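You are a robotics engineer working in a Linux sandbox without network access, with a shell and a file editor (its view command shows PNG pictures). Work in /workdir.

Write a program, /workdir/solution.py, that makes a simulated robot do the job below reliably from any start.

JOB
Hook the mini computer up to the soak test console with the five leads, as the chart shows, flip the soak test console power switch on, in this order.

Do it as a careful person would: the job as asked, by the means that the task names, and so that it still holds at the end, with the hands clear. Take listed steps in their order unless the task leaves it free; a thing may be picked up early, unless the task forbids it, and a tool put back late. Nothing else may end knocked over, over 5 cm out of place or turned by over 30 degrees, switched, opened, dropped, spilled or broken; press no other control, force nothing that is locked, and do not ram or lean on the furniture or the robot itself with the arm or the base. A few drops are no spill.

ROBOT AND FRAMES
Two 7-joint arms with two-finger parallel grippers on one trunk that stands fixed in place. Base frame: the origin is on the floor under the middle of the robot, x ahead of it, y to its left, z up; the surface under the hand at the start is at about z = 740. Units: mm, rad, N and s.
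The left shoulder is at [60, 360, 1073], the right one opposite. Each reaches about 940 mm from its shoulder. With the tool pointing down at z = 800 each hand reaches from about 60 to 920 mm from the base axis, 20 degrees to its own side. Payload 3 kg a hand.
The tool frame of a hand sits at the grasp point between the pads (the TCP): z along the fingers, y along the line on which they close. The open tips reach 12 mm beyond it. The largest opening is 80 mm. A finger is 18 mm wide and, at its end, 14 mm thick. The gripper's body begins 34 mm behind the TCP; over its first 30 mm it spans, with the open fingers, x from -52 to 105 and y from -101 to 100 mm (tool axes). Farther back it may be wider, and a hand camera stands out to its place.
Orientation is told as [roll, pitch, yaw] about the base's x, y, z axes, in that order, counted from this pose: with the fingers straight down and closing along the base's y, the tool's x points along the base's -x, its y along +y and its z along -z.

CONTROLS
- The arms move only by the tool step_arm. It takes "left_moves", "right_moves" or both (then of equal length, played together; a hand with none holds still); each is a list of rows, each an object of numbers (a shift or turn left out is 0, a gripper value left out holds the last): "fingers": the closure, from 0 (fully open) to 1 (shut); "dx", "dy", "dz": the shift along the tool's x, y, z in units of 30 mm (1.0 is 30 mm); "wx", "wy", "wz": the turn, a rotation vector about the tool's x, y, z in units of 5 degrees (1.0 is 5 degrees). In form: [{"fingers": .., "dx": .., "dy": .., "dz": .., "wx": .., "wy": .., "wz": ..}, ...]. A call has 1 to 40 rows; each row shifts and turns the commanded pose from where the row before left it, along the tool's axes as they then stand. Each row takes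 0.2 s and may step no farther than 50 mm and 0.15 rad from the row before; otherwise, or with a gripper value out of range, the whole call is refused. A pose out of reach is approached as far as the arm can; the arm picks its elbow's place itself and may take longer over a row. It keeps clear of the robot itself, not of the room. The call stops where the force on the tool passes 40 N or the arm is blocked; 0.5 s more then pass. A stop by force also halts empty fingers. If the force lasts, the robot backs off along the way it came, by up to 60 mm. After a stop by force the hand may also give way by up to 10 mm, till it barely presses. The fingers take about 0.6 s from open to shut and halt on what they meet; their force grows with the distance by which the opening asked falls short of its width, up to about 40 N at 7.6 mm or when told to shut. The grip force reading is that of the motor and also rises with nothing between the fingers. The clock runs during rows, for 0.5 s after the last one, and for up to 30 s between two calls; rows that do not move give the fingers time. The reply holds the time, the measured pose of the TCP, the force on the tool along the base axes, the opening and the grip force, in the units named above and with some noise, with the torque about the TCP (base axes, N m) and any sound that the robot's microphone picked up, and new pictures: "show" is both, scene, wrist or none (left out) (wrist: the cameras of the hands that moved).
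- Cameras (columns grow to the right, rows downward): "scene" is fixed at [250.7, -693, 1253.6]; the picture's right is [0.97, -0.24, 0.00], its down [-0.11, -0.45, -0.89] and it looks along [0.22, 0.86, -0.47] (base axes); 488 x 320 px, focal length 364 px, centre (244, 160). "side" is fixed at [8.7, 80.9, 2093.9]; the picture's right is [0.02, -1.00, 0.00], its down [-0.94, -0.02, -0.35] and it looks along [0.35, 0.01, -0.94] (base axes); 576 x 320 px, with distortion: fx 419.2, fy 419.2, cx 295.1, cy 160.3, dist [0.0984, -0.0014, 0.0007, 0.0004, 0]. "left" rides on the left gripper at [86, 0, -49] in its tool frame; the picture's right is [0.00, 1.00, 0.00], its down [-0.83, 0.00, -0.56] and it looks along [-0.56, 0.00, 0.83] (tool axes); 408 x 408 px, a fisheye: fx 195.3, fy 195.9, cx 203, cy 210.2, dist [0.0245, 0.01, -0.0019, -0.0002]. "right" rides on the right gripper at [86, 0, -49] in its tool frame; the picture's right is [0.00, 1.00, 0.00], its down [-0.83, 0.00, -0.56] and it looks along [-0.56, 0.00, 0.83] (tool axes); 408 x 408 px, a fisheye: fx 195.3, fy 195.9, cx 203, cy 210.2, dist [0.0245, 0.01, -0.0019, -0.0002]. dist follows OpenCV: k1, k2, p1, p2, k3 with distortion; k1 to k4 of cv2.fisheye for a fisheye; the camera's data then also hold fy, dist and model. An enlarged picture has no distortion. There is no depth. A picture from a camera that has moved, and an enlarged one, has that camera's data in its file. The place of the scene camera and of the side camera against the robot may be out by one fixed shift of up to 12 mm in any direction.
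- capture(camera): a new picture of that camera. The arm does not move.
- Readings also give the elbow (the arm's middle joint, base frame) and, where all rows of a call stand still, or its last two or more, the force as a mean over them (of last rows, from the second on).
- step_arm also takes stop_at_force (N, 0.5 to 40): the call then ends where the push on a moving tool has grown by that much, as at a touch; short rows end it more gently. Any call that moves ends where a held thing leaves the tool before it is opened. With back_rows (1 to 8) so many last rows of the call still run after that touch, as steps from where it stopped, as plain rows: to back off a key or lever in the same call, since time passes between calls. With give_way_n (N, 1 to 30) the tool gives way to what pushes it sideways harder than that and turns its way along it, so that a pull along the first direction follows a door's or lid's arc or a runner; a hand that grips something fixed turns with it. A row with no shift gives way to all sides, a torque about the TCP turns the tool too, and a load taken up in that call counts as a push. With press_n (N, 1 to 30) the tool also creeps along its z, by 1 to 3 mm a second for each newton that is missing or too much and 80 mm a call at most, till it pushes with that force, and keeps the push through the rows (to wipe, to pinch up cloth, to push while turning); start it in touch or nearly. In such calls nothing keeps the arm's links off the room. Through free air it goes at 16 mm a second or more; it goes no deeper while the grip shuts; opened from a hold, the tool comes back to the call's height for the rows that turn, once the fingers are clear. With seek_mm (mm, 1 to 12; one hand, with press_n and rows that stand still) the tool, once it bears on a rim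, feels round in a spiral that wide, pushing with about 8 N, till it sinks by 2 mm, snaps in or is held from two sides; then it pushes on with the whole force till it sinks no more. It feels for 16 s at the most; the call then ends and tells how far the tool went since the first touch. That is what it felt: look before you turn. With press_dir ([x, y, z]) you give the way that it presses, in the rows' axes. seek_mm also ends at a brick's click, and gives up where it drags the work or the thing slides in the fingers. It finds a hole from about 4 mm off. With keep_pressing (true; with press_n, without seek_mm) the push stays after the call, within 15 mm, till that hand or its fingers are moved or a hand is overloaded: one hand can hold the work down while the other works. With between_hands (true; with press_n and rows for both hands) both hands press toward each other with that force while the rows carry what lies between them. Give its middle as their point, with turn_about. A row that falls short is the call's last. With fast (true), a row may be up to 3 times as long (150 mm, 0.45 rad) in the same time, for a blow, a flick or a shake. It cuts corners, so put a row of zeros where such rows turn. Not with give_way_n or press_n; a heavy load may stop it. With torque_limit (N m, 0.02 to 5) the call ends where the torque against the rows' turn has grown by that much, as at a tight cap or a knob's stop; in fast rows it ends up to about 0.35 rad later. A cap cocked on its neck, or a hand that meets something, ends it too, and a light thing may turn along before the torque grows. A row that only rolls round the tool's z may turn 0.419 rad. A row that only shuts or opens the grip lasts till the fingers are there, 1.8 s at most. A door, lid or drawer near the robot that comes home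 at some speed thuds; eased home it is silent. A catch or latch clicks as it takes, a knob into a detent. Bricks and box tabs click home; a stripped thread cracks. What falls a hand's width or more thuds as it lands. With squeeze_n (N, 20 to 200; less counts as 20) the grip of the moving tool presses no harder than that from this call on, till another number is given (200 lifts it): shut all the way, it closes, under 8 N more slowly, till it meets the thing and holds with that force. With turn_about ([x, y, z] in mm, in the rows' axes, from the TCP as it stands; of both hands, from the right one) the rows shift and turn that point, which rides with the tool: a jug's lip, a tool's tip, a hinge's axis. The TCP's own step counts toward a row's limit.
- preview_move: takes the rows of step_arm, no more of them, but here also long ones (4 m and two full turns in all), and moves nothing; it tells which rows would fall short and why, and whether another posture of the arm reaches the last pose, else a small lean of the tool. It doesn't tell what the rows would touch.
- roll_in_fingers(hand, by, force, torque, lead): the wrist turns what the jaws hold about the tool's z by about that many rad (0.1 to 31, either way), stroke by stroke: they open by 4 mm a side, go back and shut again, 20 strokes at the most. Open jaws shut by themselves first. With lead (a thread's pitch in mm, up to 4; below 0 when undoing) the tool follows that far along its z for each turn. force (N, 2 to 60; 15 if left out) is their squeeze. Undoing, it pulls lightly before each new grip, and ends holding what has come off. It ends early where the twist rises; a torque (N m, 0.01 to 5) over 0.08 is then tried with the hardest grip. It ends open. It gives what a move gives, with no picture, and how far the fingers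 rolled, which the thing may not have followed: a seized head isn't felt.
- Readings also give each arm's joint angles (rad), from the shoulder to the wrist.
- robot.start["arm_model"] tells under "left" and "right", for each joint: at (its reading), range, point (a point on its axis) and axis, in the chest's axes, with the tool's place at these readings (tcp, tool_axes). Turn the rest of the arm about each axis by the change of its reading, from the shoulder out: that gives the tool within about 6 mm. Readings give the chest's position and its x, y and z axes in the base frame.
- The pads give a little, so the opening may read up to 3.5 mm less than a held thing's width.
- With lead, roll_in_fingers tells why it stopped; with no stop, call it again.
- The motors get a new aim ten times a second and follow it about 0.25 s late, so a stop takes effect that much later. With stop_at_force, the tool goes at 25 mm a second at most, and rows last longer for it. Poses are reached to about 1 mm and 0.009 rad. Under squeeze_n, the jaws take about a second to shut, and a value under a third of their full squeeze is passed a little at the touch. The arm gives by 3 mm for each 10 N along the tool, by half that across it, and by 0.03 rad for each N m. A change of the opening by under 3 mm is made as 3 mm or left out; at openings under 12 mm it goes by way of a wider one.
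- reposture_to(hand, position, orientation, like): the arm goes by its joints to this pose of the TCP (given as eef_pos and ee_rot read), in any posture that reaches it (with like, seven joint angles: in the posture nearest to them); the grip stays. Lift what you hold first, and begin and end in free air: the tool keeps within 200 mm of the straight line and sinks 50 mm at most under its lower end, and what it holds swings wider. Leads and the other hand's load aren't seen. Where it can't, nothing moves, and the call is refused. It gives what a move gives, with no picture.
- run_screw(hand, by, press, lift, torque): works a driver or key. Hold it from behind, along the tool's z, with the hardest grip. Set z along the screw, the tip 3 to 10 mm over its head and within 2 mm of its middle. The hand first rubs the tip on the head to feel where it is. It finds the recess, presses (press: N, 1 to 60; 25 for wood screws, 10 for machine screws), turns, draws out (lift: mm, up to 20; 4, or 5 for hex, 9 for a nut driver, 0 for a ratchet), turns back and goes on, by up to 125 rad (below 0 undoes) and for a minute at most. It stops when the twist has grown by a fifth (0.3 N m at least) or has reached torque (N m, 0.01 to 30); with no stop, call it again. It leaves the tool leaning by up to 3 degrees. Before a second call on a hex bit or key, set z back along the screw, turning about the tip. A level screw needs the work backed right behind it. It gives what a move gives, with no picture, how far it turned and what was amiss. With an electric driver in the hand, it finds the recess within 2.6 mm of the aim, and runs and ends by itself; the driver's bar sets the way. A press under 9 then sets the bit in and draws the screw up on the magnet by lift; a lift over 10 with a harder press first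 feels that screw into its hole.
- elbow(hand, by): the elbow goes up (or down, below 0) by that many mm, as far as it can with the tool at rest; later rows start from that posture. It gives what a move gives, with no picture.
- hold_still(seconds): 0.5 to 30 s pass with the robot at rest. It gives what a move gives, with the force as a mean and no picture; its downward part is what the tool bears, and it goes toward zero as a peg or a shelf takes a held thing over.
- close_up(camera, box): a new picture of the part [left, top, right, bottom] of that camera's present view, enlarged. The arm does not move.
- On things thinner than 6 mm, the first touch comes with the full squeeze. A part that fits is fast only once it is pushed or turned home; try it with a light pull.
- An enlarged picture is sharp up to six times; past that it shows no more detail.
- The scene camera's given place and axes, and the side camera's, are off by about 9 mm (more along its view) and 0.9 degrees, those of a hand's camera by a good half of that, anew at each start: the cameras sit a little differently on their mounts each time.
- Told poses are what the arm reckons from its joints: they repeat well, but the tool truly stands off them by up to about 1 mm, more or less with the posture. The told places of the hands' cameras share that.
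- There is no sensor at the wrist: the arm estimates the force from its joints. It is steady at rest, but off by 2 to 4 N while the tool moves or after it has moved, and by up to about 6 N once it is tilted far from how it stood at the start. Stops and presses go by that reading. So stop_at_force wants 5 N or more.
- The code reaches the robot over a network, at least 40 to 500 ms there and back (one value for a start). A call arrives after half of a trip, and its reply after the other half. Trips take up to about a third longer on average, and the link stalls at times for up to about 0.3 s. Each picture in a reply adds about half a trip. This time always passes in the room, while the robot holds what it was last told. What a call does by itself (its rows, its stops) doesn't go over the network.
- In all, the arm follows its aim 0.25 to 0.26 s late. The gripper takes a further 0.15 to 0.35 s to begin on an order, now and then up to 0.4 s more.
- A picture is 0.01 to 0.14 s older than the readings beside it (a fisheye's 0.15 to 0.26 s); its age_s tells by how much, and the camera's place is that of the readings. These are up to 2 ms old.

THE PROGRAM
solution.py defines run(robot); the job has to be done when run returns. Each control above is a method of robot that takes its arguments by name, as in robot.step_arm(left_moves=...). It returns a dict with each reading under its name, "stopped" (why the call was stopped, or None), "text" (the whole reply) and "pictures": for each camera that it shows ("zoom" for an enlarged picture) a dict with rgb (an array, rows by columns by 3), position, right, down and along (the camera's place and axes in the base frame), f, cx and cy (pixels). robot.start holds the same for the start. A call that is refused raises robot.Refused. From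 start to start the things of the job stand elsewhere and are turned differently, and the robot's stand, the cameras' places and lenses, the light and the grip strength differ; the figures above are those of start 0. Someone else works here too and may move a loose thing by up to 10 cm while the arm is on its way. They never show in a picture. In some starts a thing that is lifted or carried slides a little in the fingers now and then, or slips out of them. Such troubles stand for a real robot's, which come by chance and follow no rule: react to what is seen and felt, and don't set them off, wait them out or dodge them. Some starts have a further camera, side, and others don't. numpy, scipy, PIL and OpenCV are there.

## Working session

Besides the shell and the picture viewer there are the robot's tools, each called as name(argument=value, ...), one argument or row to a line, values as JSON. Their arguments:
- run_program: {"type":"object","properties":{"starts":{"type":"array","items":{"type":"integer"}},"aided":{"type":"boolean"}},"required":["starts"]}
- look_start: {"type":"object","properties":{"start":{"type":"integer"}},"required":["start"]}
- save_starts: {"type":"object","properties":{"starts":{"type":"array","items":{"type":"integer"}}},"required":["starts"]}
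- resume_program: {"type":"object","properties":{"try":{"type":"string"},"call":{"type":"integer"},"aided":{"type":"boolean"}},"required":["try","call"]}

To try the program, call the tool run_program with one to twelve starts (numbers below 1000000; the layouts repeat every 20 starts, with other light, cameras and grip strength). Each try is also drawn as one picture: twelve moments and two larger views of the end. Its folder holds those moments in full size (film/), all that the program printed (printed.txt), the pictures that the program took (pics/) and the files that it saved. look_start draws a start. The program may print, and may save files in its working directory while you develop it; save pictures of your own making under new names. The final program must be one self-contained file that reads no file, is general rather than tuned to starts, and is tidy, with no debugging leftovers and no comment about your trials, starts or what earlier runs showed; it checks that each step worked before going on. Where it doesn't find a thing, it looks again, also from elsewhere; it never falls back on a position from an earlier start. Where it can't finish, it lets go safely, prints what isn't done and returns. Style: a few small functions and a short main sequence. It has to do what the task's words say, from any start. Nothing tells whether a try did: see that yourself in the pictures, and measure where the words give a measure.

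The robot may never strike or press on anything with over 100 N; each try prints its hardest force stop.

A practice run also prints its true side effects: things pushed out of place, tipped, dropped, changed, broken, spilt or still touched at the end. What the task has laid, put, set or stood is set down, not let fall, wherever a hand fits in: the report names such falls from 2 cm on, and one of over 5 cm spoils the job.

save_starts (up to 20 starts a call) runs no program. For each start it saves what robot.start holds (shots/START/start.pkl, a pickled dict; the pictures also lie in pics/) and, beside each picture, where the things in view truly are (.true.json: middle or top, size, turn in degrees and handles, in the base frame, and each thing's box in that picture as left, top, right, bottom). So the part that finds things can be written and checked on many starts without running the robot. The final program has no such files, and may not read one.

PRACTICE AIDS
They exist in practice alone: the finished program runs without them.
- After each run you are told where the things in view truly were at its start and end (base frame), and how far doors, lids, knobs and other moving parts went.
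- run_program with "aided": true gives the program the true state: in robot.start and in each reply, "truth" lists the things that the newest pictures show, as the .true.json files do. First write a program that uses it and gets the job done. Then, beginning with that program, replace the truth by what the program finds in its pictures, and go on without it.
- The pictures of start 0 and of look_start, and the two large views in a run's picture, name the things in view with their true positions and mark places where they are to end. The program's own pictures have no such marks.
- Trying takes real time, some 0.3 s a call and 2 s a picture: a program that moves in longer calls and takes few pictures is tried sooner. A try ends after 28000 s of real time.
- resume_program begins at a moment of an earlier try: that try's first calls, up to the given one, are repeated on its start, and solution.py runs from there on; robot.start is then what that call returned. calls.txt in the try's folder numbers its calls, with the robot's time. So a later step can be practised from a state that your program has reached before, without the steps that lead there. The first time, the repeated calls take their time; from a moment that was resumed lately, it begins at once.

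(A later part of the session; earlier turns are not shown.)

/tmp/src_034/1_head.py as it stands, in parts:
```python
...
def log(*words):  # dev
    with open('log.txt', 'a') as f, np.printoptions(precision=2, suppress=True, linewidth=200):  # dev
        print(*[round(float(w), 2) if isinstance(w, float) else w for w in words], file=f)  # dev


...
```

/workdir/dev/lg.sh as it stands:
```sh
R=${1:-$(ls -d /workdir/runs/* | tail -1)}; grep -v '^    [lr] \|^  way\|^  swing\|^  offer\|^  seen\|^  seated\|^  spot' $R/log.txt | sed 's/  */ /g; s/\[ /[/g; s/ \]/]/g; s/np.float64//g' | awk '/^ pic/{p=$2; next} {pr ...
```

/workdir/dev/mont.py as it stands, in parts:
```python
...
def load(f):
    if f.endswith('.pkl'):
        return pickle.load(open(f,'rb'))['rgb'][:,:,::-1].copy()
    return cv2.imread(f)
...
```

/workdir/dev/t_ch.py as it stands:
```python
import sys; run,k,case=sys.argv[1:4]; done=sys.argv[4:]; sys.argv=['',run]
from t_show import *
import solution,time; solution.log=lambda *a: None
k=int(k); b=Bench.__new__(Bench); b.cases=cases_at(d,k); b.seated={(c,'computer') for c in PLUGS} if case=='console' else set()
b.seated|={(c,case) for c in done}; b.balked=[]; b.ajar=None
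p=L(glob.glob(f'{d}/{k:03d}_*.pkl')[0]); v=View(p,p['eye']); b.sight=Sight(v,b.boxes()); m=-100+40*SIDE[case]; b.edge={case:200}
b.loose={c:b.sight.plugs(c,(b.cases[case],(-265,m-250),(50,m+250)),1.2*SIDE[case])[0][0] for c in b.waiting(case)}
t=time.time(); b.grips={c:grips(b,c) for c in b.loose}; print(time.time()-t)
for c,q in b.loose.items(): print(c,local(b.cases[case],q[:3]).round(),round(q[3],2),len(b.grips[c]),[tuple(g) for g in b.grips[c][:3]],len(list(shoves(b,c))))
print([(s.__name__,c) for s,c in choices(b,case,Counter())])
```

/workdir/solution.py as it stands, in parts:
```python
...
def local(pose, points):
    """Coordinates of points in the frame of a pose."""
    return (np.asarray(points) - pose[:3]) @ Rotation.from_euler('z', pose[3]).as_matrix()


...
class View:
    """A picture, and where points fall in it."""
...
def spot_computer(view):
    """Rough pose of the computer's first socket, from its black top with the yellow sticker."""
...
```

```bash
cd /workdir && cat dev/t_cs.py; python dev/t_cs.py 034_start101 | head -20; grep "PANEL\|EYE" runs/034_start101/log.txt | head -12; cat dev/t_show.py; python dev/t_show.py 034_start101 4 1 16 18 19 20
```

```text
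import sys,glob,re
import numpy as np
def nums(s): return [float(x) for x in re.findall(r'-?\d+\.?\d*(?:e-?\d+)?',s.replace('float64','').replace('float32',''))]
for d in sorted(glob.glob(f'/workdir/runs/{sys.argv[1]}*')):
    out={'computer':[],'console':[]};cur={};step=None;flag=''
    for l in open(d+'/log.txt'):
        w=l.split()
        if not w: continue
        if w[0]=='STEP': step=w[1:4]; flag=''
        if w[0]=='SEEK': flag+='~'
        if w[0]=='TROUBLE': flag+='!'
        if w[0]=='PANEL':
            n=nums(l); c=w[1]
            if n[7]<0.35: continue
            if c not in cur: out[c].append(f'{n[0]:.0f}/{n[3]*100:.0f}')
            elif step and step[0]=='plug_in' and (flag or abs(n[0]-cur[c][0])>2 or abs(n[3]-cur[c][3])>0.015): out[c].append(f'{step[1][:3]}{flag}{n[0]:.0f}/{n[3]*100:.0f}'); step=None
            cur[c]=n
    print(d[-2:],'PC',' '.join(out['computer']),'| CON',' '.join(out['console']))
01 PC 514/15 gre~!520/-7 gre!518/-14 gre!521/-16 gre!521/-16 gre!521/-16 gre!521/-16 gre~!530/8 yel527/10 red!532/7 red546/-2 | CON 524/4
EYE left [ 5.91 -2.32 -1.62] 0.5898607
EYE right [ 3.46  1.26 -3.12] 0.5842593
PANEL console [523.5   75.2  782.     0.04] moved [-12.5  -4.8   0. ] 0.5831711 left
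PANEL computer [514.31 342.75 782.     0.15] moved [ 2.55 10.22  0.  ] 0.5695358 left
PANEL console [527.93  71.24 782.     0.08] moved [ 4.27 -4.14  0.  ] 0.6038052 left
PANEL computer [538.19 353.71 782.     0.05] moved [25.21  7.38  0.  ] 0.5703802 left
PANEL computer [537.91 354.1  782.     0.05] moved [-0.26  0.4   0.  ] 0.5468608 left
PANEL computer [537.95 353.99 782.     0.05] moved [ 0.03 -0.11  0.  ] 0.5451782 left
PANEL computer [538.02 353.97 782.     0.05] moved [ 0.07 -0.02  0.  ] 0.5426872 left
PANEL computer [538.28 354.21 782.     0.05] moved [0.27 0.22 0.  ] 0.54541206 left
PANEL computer [534.72 349.79 782.    -0.07] moved [-3.75 -4.24  0.  ] 0.21166413 right
PANEL computer [520.27 351.21 782.    -0.07] moved [2.47 2.98 0.  ] 0.48550573 right
from t_plug import *
import re
# t_show.py rundir cols scale n n n ...  (n+ = evidence)
d=sorted(glob.glob(f'runs/{sys.argv[1]}*'))[0]; ims=[];lab=[]
def cases_at(d,n):
    poses={}
    for l in open(d+'/log.txt'):
        w=l.split()
        if w[:1]==['pic'] and int(w[1])>n: break
        if w[:1]==['PANEL']:
            v=[float(x) for x in re.findall(r'-?\d+\.?\d*(?:e-?\d+)?',l.replace('float64',''))]
            if v[7]>0.25: poses[w[1]]=np.array(v[:4])
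    return poses
if __name__=='__main__':
  for n in sys.argv[4:]:
    k=int(n.strip('+')); f=glob.glob(f"{d}/{k:03d}_*.pkl")[0]; p=L(f); v=View(p,p['eye'])
    ims.append(paint(Sight(v,[(q,*np.array(CASES[c])) for c,q in cases_at(d,k).items()])) if '+' in n else v.rgb[...,::-1].astype(np.uint8)); lab.append(f.split('/')[-1][:-4])
  mont(ims,int(sys.argv[2]),'v/a.png',float(sys.argv[3]),lab)
```

View /workdir/v/a.png

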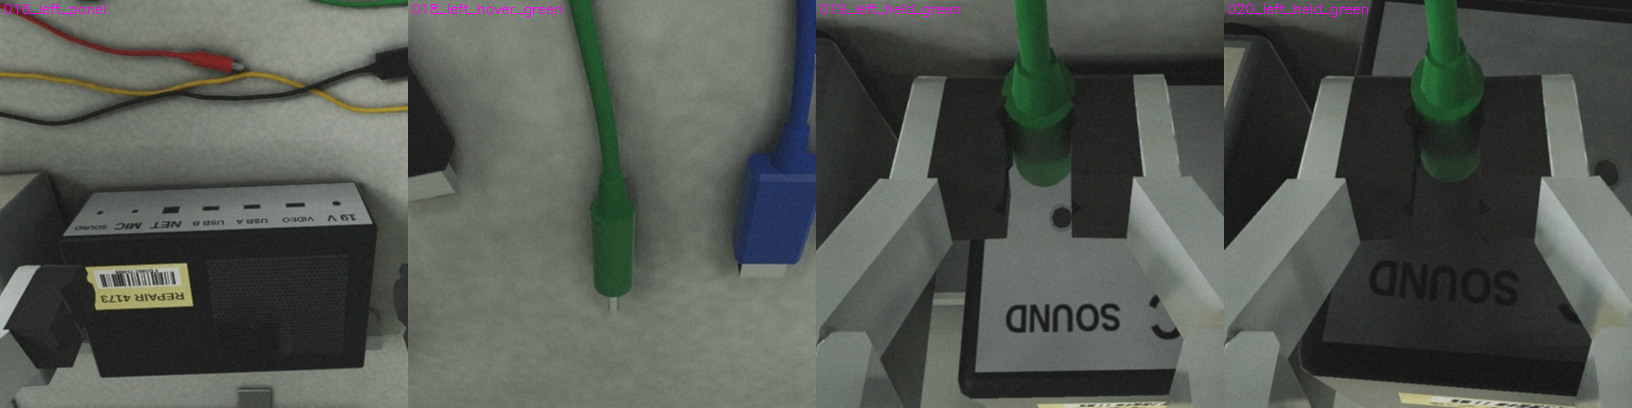

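```bash
cd /workdir && bash dev/lg.sh runs/034_start117 150 | awk -F: '$1>=50 && $1<=92' | grep -v "fit z\|empty\|PANEL" | head -70; python dev/t_show.py 034_start117 4 1 52 53 56 62 65 68 79 86
```

```text
52:STEP move red console 0 674.6
53: hover red [-0.18 3.34 0.] -0.03 0.82 truly [0.02 1.34 0. 0.03]
53:TROUBLE the hand came down on something
55:STEP move yellow console 0 713.1
56: hover yellow [-0.58 -4.55 0.] -0.11 0.41 truly [1.27 1.22 -0.5 0.09]
56:TROUBLE the yellow plug is not where it was seen
58:STEP move yellow console 1 740.8
59: hover yellow [-4.13 1.31 0.] -0.09 0.44 truly [2.15 3.96 -0.5 0.08]
59:TROUBLE the yellow plug is not where it was seen
61:STEP move green console 0 774.9
62: hover green [3.08 -0.71 0.] 0.01 0.73 truly [-3.6 -1.52 0.5 0.02]
62: held green Grip(back=17, height=4.0, tilt=0, skew=0) 0.0 -1.4
62: to [-200. -76. -36.5] -1.52 Grip(back=17, height=(4.0), tilt=0, skew=0)
64:STEP move red console 1 806.6
65: hover red [0.88 -2.79 0.] -0.01 0.82 truly [-0.13 -1.06 0. 0.01]
65: held red Grip(back=-3, height=4.0, tilt=0.33, skew=0.55) 0.0 -8.0
65:TROUBLE the fingers did not shut on the red plug alone
67:STEP move yellow console 2 840.0
68: hover yellow [-3.87 2.05 0.] -0.09 0.49 truly [1.62 2.8 -0.5 0.08]
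68:TROUBLE the yellow plug is not where it was seen
70:STEP move yellow console 3 877.1
71: hover yellow [-0.42 -5.22 0.] -0.15 0.41 truly [0.55 1.66 -0.5 0.14]
71:TROUBLE the yellow plug is not where it was seen
73:STEP move black console 0 901.7
74: hover black [-4.13 6.5 0.] 0.2 0.63 truly [1.34 -2.27 -0.5 -0.07]
74: held black Grip(back=32, height=4.0, tilt=-0.55, skew=-0.55) 0.0 -0.4
74: to [-140. -52. -36.5] -1.72 Grip(back=32, height=(4.0), tilt=-0.55, skew=0)
76:STEP move black console 1 942.6
77: hover black [-4.16 3.62 0.] 0.04 0.91 truly [2.52 0.47 -0.5 -0.]
77: held black Grip(back=12, height=4.0, tilt=0, skew=0) 0.0 -1.0
77: to [-160. -52. -36.5] -1.75 Grip(back=12, height=(4.0), tilt=0, skew=0)
79:STEP move black console 2 982.1
80: hover black [-4.74 2.79 0.] -0.02 0.89 truly [1.44 1.4 -0.5 0.02]
80: held black Grip(back=17, height=4.0, tilt=0, skew=0) 0.0 -1.0
80: to [-160. -52. -36.5] -1.81 Grip(back=17, height=(4.0), tilt=0, skew=0)
82:STEP move black console 3 1026.9
83: hover black [-4. 2.71 0.] 0.0 0.88 truly [1.38 1.29 -0.5 -0.]
83: held black Grip(back=22, height=4.0, tilt=0, skew=0) 0.0 -1.0
83: to [-160. -52. -36.5] -1.79 Grip(back=22, height=(4.0), tilt=0, skew=0)
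85:STEP rake red console 0 1071.0
85: rake [-77.88 -121.85 -24.66] [0.01 0.1] 35.0 False 30.83
86: hover red [-0.64 3.3 0.] 0.01 0.98 truly [-0.2 1.97 0. -0.]
88: covered black [0.]
88:STEP plug_in black console 0 1101.0
89: hover black [-5.99 6.7 0.] 0.06 0.57 truly [3.29 -2.47 -0.5 -0.05]
89: held black Grip(back=20.5, height=1.5, tilt=0.21, skew=0) 0.0 -1.0
90: socket [9.49 2.21 0.] 0.9552401 in hand [0.98 -0.16 0. -0.01]
90: pushed 22 [3.99 1.98 0.49] [-1.1 0.1 -1.3] ['heard: snap']
92: covered red [0.18]
92:STEP stage red console 0 1162.4
```

View /workdir/v/a.png

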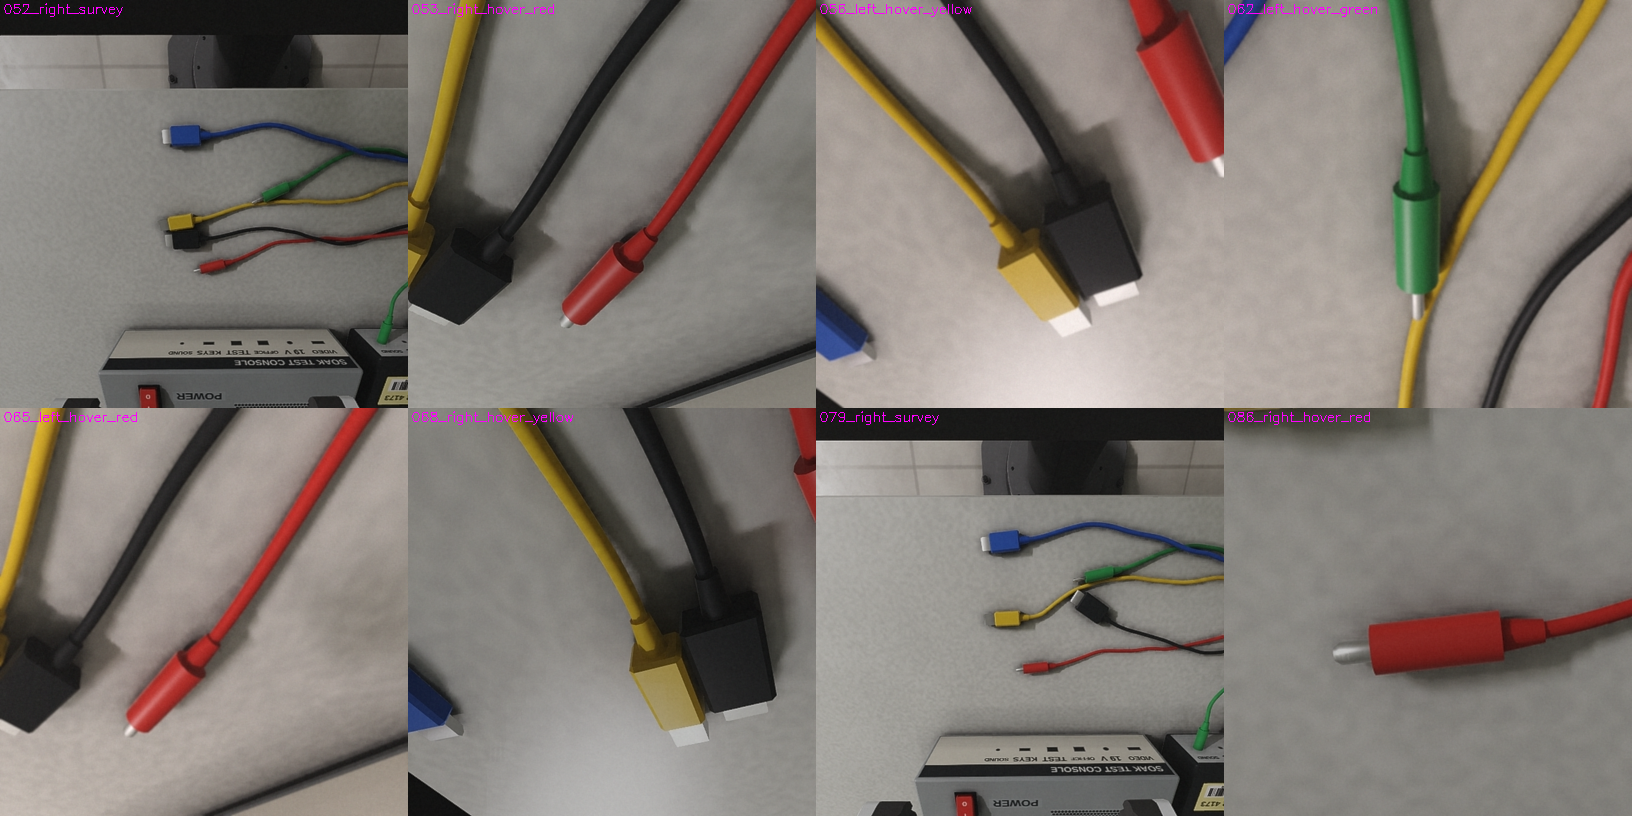

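```bash
cd /workdir && cat > dev/t_held.py <<'E'
import glob,re,sys,collections,numpy as np
H=collections.defaultdict(list); C=[]; S=[]
for d in sorted(sum([glob.glob(f'runs/{p}*') for p in sys.argv[1:]],[])):
    cov=None
    for l in open(d+'/log.txt'):
        w=l.split()
        if not w: continue
        if w[0]=='covered': cov=float(re.findall(r'[\d.]+',l)[0])
        if w[0]=='held' and '20.5' in l and 'tilt=0.21' in l:
            H[w[1]].append(float(w[-1])); C.append((cov,float(w[-1]),float(w[-2]),w[1],d[5:]))
        if w[0]=='hover':
            n=[float(x) for x in re.findall(r'-?\d+\.?\d*(?:e-?\d+)?',l)]
            if len(n)>=9: S.append((n[4],np.hypot(n[5]*0.4,n[6]),abs(n[8])))
for c,v in H.items(): print(c,len(v),np.percentile(v,[0,5,50,90,95,100]).round(1), sorted(v)[-5:])
print([c for c in C if c[0] is not None and c[0]>0.08])
S=np.array(S)
for a,b in ((0,.3),(.3,.4),(.4,.5),(.5,.6),(.6,1.1)):
    s=S[(S[:,0]>=a)&(S[:,0]<b)]; print(a,len(s),(s[:,1]<4).mean().round(2) if len(s) else '')
E
python dev/t_held.py 028 031 034
cat > dev/t_ends.py <<'E'
import glob,json,numpy as np,pickle,sys
sys.path.insert(0,'/workdir')
for s in range(20):
    T={}
    for f in glob.glob(f'/workdir/shots/{s}/pics/*.true.json'):
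        j=json.load(open(f)); j=j if isinstance(j,list) else j.get('things',j)
        for t in j: T[t['name']]=t
    pc=[t for n,t in T.items() if 'computer' in n and 'size' in t][0]
    y0=pc['centre'][1]+98
    ys=sorted(round(t['centre'][1]-y0) for n,t in T.items() if 'plug' in n)
    print(s,ys)
E
python dev/t_ends.py 2>&1 | tail -22
```

```text
Traceback (most recent call last):
  File "/workdir/dev/t_ends.py", line 8, in <module>
    pc=[t for n,t in T.items() if 'computer' in n and 'size' in t][0]
       ~~~~~~~~~~~~~~~~~~~~~~~~~~~~~~~~~~~~~~~~~~~~~~~~~~~~~~~~~~~^^^
IndexError: list index out of rangeTraceback (most recent call last):
  File "/workdir/dev/t_held.py", line 10, in <module>
    H[w[1]].append(float(w[-1])); C.append((cov,float(w[-1]),float(w[-2]),w[1],d[5:]))
                                                             ~~~~~^^^^^^^
ValueError: could not convert string to float: 'tilt=0.21)'
```

```bash
cd /workdir && python dev/t_ch.py 034_start115 62 console; python dev/t_show.py 034_start115 4 1 59 62 63 74 >/dev/null; cp v/a.png v/b.png; python dev/t_show.py 034_start110 4 1 60 63 64 67; python -c "
import cv2,numpy as np
cv2.imwrite('v/a.png',np.vstack([cv2.imread('v/b.png'),cv2.imread('v/a.png')]))"
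```

```text
0.5267565250396729
black [-114. -148.  -36.] -1.45 86 [(17, 4.0, 0, 0), (12, 4.0, 0, 0), (22, 4.0, 0, 0)] 8
red [-206.  -97.  -36.] -1.93 100 [(17, 4.0, 0, 0), (12, 4.0, 0, 0), (22, 4.0, 0, 0)] 5
yellow [-153. -218.  -36.] -1.56 105 [(17, 4.0, 0, 0), (12, 4.0, 0, 0), (7, 4.0, 0, 0)] 12
blue [-236. -152.  -37.] -1.5 105 [(17, 4.0, 0, 0), (12, 4.0, 0, 0), (7, 4.0, 0, 0)] 12
green [-23. -76. -36.] -0.39 0 [] 0
[('rake', 'green'), ('plug_in', 'black'), ('move', 'black'), ('plug_in', 'black'), ('shove', 'black'), ('rake', 'black')]
```

View /workdir/v/a.png

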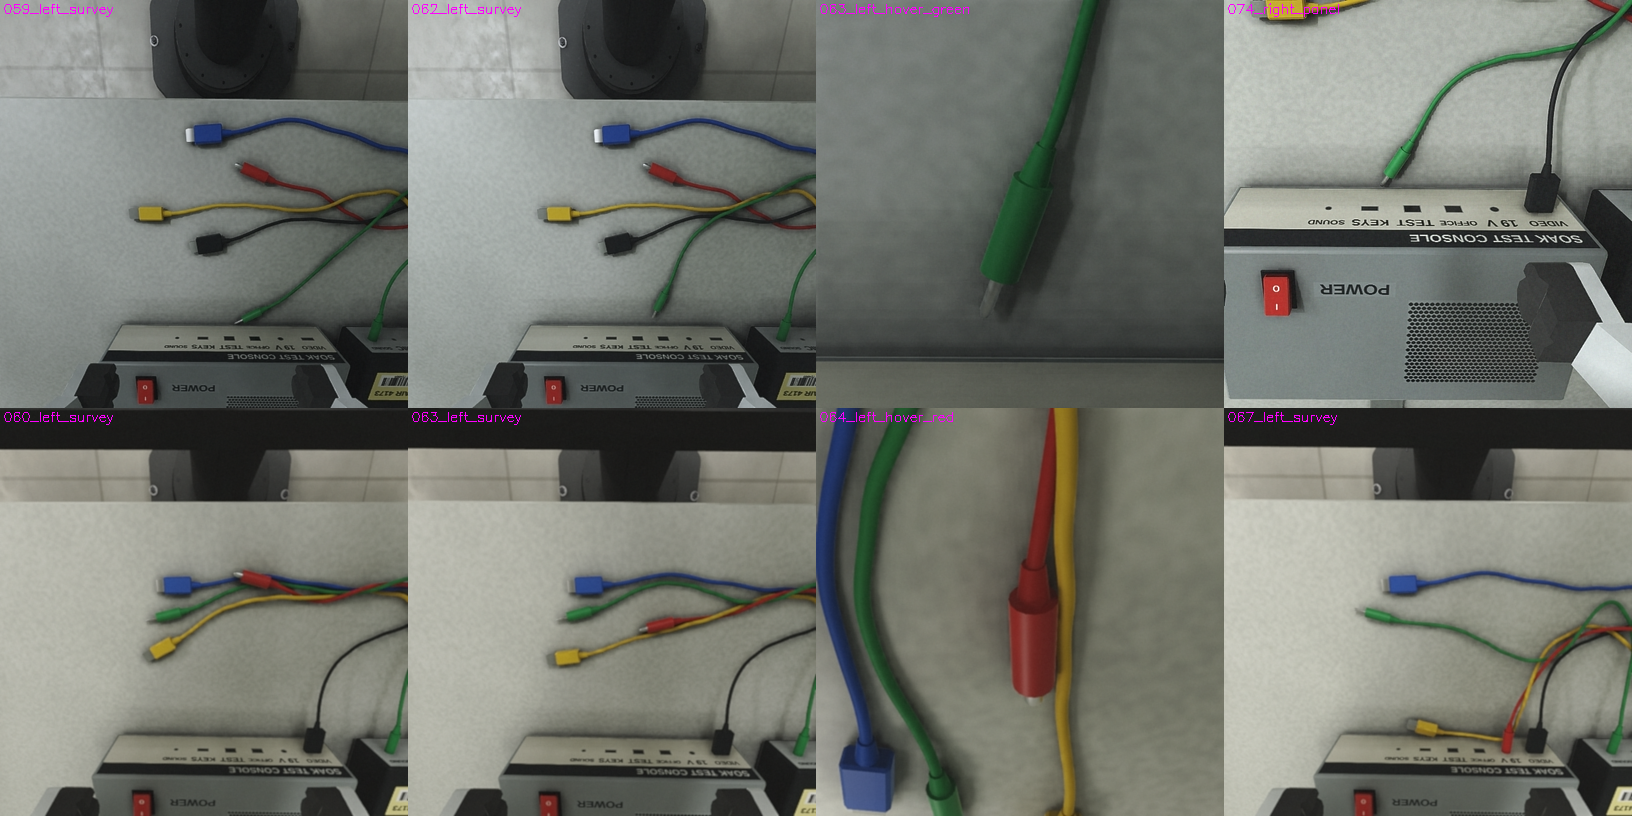

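```bash
cd /workdir; sed -i "s/C.append((cov,float(w\[-1\]),float(w\[-2\]),w\[1\],d\[5:\]))/C.append((cov,float(w[-1]),w[1],d[5:]))/" dev/t_held.py; grep -h "  held" runs/028_start20/log.txt | head -3;  python dev/t_held.py 031 034; ls shots/0/ shots/0/pics; python -c "
import json;j=json.load(open('/workdir/shots/0/pics/000_left.true.json'));print(str(j)[:900])"; cat dev/t_lay.py | head -30
```

```text
  held red Grip(back=17, height=np.float64(4.0), tilt=0) -1.5
  held green Grip(back=17, height=np.float64(4.0), tilt=0) -1.6
  held green Grip(back=20.5, height=np.float64(1.5), tilt=0.21) -1.6
green 42 [-2.  -1.8 -1.5 -1.4 -1.3 -1.3] [-1.4, -1.4, -1.3, -1.3, -1.3]
yellow 41 [-1.  -1.  -0.9 -0.8 -0.8 -0.6] [-0.8, -0.8, -0.8, -0.7, -0.6]
blue 56 [-1.3 -1.1 -0.9 -0.7 -0.7 -0.7] [-0.7, -0.7, -0.7, -0.7, -0.7]
black 43 [-1.2 -1.1 -1.  -0.4  0.6  1. ] [-0.3, 0.3, 0.6, 0.7, 1.0]
red 42 [-9.8 -1.8 -1.4 -1.2 -1.2  0.4] [-1.2, -1.2, -1.2, -1.2, 0.4]
[(0.1, -0.9, 'yellow', '031_start22'), (0.12, -1.0, 'blue', '031_start22'), (0.09, -1.8, 'green', '031_start22'), (0.1, -1.4, 'red', '031_start24'), (0.19, -1.0, 'yellow', '031_start25'), (0.09, -1.5, 'red', '031_start25'), (0.09, -1.0, 'yellow', '031_start30'), (0.23, -1.5, 'red', '031_start30'), (0.11, -0.9, 'yellow', '031_start35'), (0.09, -1.1, 'blue', '031_start35'), (0.14, -0.8, 'black', '031_start38'), (0.13, -1.4, 'red', '031_start39'), (1.0, -1.9, 'green', '034_start101'), (0.28, -1.4, 'green', '034_start101'), (0.25, -1.4, 'red', '034_start101'), (0.09, -0.9, 'yellow', '034_start102'), (0.14, -1.5, 'red', '034_start102'), (0.09, -0.9, 'yellow', '034_start102'), (0.22, -9.8, 'red', '034_start104'), (0.1, -0.8, 'yellow', '034_start107'), (0.15, -1.4, 'red', '034_start107'), (0.1, -0.8, 'blue', '034_start107'), (0.12, 0.4, 'red',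 '034_start110'), (0.1, -1.4, 'red', '034_start112'), (0.11, -2.0, 'green', '034_start112'), (0.09, -1.0, 'yellow', '034_start113'), (0.09, -1.6, 'red', '034_start113'), (0.09, -1.8, 'green', '034_start115'), (0.11, -1.6, 'red', '034_start115'), (0.12, -1.1, 'blue', '034_start115'), (0.09, -0.7, 'blue', '034_start115'), (0.14, -0.7, 'blue', '034_start115'), (0.13, -0.7, 'blue', '034_start115'), (0.13, -0.7, 'blue', '034_start115'), (0.11, -0.7, 'blue', '034_start115'), (0.14, -0.7, 'blue', '034_start115'), (0.13, -0.7, 'blue', '034_start115'), (0.17, -0.7, 'blue', '034_start115'), (0.14, -0.7, 'blue', '034_start115'), (0.13, -0.7, 'blue', '034_start115'), (0.17, -0.7, 'blue', '034_start115'), (0.15, -0.7, 'blue', '034_start115'), (0.13, -0.7, 'blue', '034_start115'), (0.12, -0.7, 'blue', '034_start115'), (0.14, -0.7, 'blue', '034_start115'), (0.14, -0.7, 'blue', '034_start115'), (0.1, -1.0, 'yellow', '034_start117'), (0.1, -1.0, 'blue', '034_start117'), (0.11, -1.4, 'green', '034_start117'), (0.11, -1.2, 'red', '034_start118'), (0.1, -1.4, 'red', '034_start119'), (0.17, -1.8, 'red', '034_start119')]
0 6 0.0
0.3 10 0.3
0.4 9 0.44
0.5 18 0.89
0.6 651 0.98
shots/0/:
pics
start.pkl

shots/0/pics:
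000_left.json
000_left.png
000_left.true.json
000_right.json
000_right.png
000_right.true.json
000_scene.json
000_scene.png
000_scene.true.json
000_side.json
000_side.png
000_side.true.json
{'time_s': 0.0, 'things': [{'name': 'red power lead', 'centre': [367.0, 7.0, 742.0], 'corners': [[349.0, 221.0, 746.0], [349.0, 221.0, 746.0], [386.0, -208.0, 746.0], [386.0, -208.0, 746.0]], 'top_z': 746.0, 'box': [1, 63, 137, 119]}, {'name': 'red power plug', 'centre': [347.0, 243.0, 746.0], 'size': [12.0, 12.0, 50.0], 'yaw': 5.0, 'tilt': 90, 'foot_top_z': [740.0, 752.0], 'box': [135, 56, 161, 66]}, {'name': 'red power plug', 'centre': [387.0, -230.0, 746.0], 'size': [12.0, 12.0, 50.0], 'yaw': -175.0, 'tilt': 90, 'foot_top_z': [740.0, 752.0], 'box': [-8, 116, 3, 126]}, {'name': 'black video lead', 'centre': [413.0, 137.0, 742.0], 'corners': [[408.0, 352.0, 745.0], [408.0, 352.0, 745.0], [417.0, -78.0, 745.0], [417.0, -78.0, 745.0]], 'top_z': 745.0, 'box': [31, 82, 204, 124]}, {'name': 'black video plug', 'centre': [408.0, 376.0, 745.0], 'size': [21.0, 11.0, 51.0], 'yaw': 1.0, 'tilt': 9
from t_cal import *
ims=[]
for s in range(20):
    st=L(f'shots/{s}/start.pkl')
    vl,vr=[View(st['pictures'][k],np.zeros(6)) for k in ('left','right')]
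    c=spot_console(vr)[0]
    lo,hi=(c[0]-260,c[1]-400),(c[0]+30,c[1]+420)
    a,_=plan_of(vl,743,lo,hi,0.46); b,P=plan_of(vr,743,lo,hi,0.46)
    im=np.nan_to_num(np.where((P[...,1]>c[1]+20)[...,None],a,b))[::-1,::-1,::-1].astype(np.uint8).copy()
    r=int(len(im)-1-(260-112)*0.46); im[r,::6]=(255,0,255)
    ims.append(im)
mont(ims,4,'v/a.png',1,list(range(20)))
```

```bash
cd /workdir && cat > dev/t_ends.py <<'E'
import glob,json,numpy as np
for s in range(20):
    T=[]
    for f in glob.glob(f'/workdir/shots/{s}/pics/*.true.json'): T+=json.load(open(f))['things']
    if s==0: print({t['name'] for t in T})
    pc=[t for t in T if 'mini' in t['name'] or 'computer' in t['name']][0]
    y0=pc['centre'][1]+98
    print(s,sorted({(round(t['centre'][1]-y0)) for t in T if 'plug' in t['name']}))
E
python dev/t_ends.py 2>&1 | tail -22
```

```text
{'red power lead', 'green sound plug', 'black video lead', 'soak test console power switch', 'blue usb plug', 'yellow network lead', 'green sound lead', 'red power plug', 'yellow network plug', 'black video plug', 'blue usb lead'}
Traceback (most recent call last):
  File "/workdir/dev/t_ends.py", line 6, in <module>
    pc=[t for t in T if 'mini' in t['name'] or 'computer' in t['name']][0]
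       ~~~~~~~~~~~~~~~~~~~~~~~~~~~~~~~~~~~~~~~~~~~~~~~~~~~~~~~~~~~~~~~~^^^
IndexError: list index out of range
```

```bash
cd /workdir && cat > dev/t_ends.py <<'E'
import glob,json,numpy as np,pickle,sys
sys.path.insert(0,'/workdir')
import solution; from solution import *
for s in range(20):
    T=[]
    for f in glob.glob(f'/workdir/shots/{s}/pics/*.true.json'): T+=json.load(open(f))['things']
    st=pickle.load(open(f'shots/{s}/start.pkl','rb')); pc=spot_computer(View(st['pictures']['left'],np.zeros(6)))[0]
    print(s,sorted({int(round(local(pc,t['centre'])[1])) for t in T if 'plug' in t['name']}))
E
python dev/t_ends.py 2>&1 | tail -22
```

```text
0 [-592, -554, -472, -463, -439, -119, -78, 2, 14, 38]
1 [-528, -485, -410, -389, -351, -77, -11, 60, 79, 114]
2 [-570, -520, -482, -480, -386, -99, -47, -10, -5, 89]
3 [-612, -564, -561, -539, -504, -141, -112, -87, -65, -27]
4 [-563, -542, -484, -447, -443, -92, -72, -6, 25, 30]
5 [-570, -507, -487, -484, -433, -112, -32, -9, 31]
6 [-564, -537, -533, -528, -439, -99, -72, -61, -53, 37]
7 [-543, -491, -452, -448, -353, -81, -15, 19, 23, 114]
8 [-576, -484, -475, -447, -440, -109, -7, 3, 27, 33]
9 [-602, -555, -544, -465, -409, -125, -84, -70, 9, 64]
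10 [-605, -603, -501, -451, -447, -134, -133, -39, 18, 24]
11 [-551, -538, -473, -446, -413, -76, -69, -2, 15, 52]
12 [-596, -561, -544, -485, -430, -120, -93, -88, -28, 24]
13 [-572, -544, -541, -441, -94, -76, -71, 15, 26]
14 [-594, -589, -463, -437, -412, -118, -115, 14, 37, 57]
15 [-534, -479, -477, -460, -363, -76, -8, -5, 12, 99]
16 [-615, -535, -530, -526, -459, -138, -61, -57, -50, 18]
17 [-614, -579, -569, -543, -385, -142, -124, -104, -73, 93]
18 [-544, -523, -452, -390, -82, -67, -49, 26, 82]
19 [-643, -600, -545, -518, -459, -179, -123, -73, -45, 17]
```

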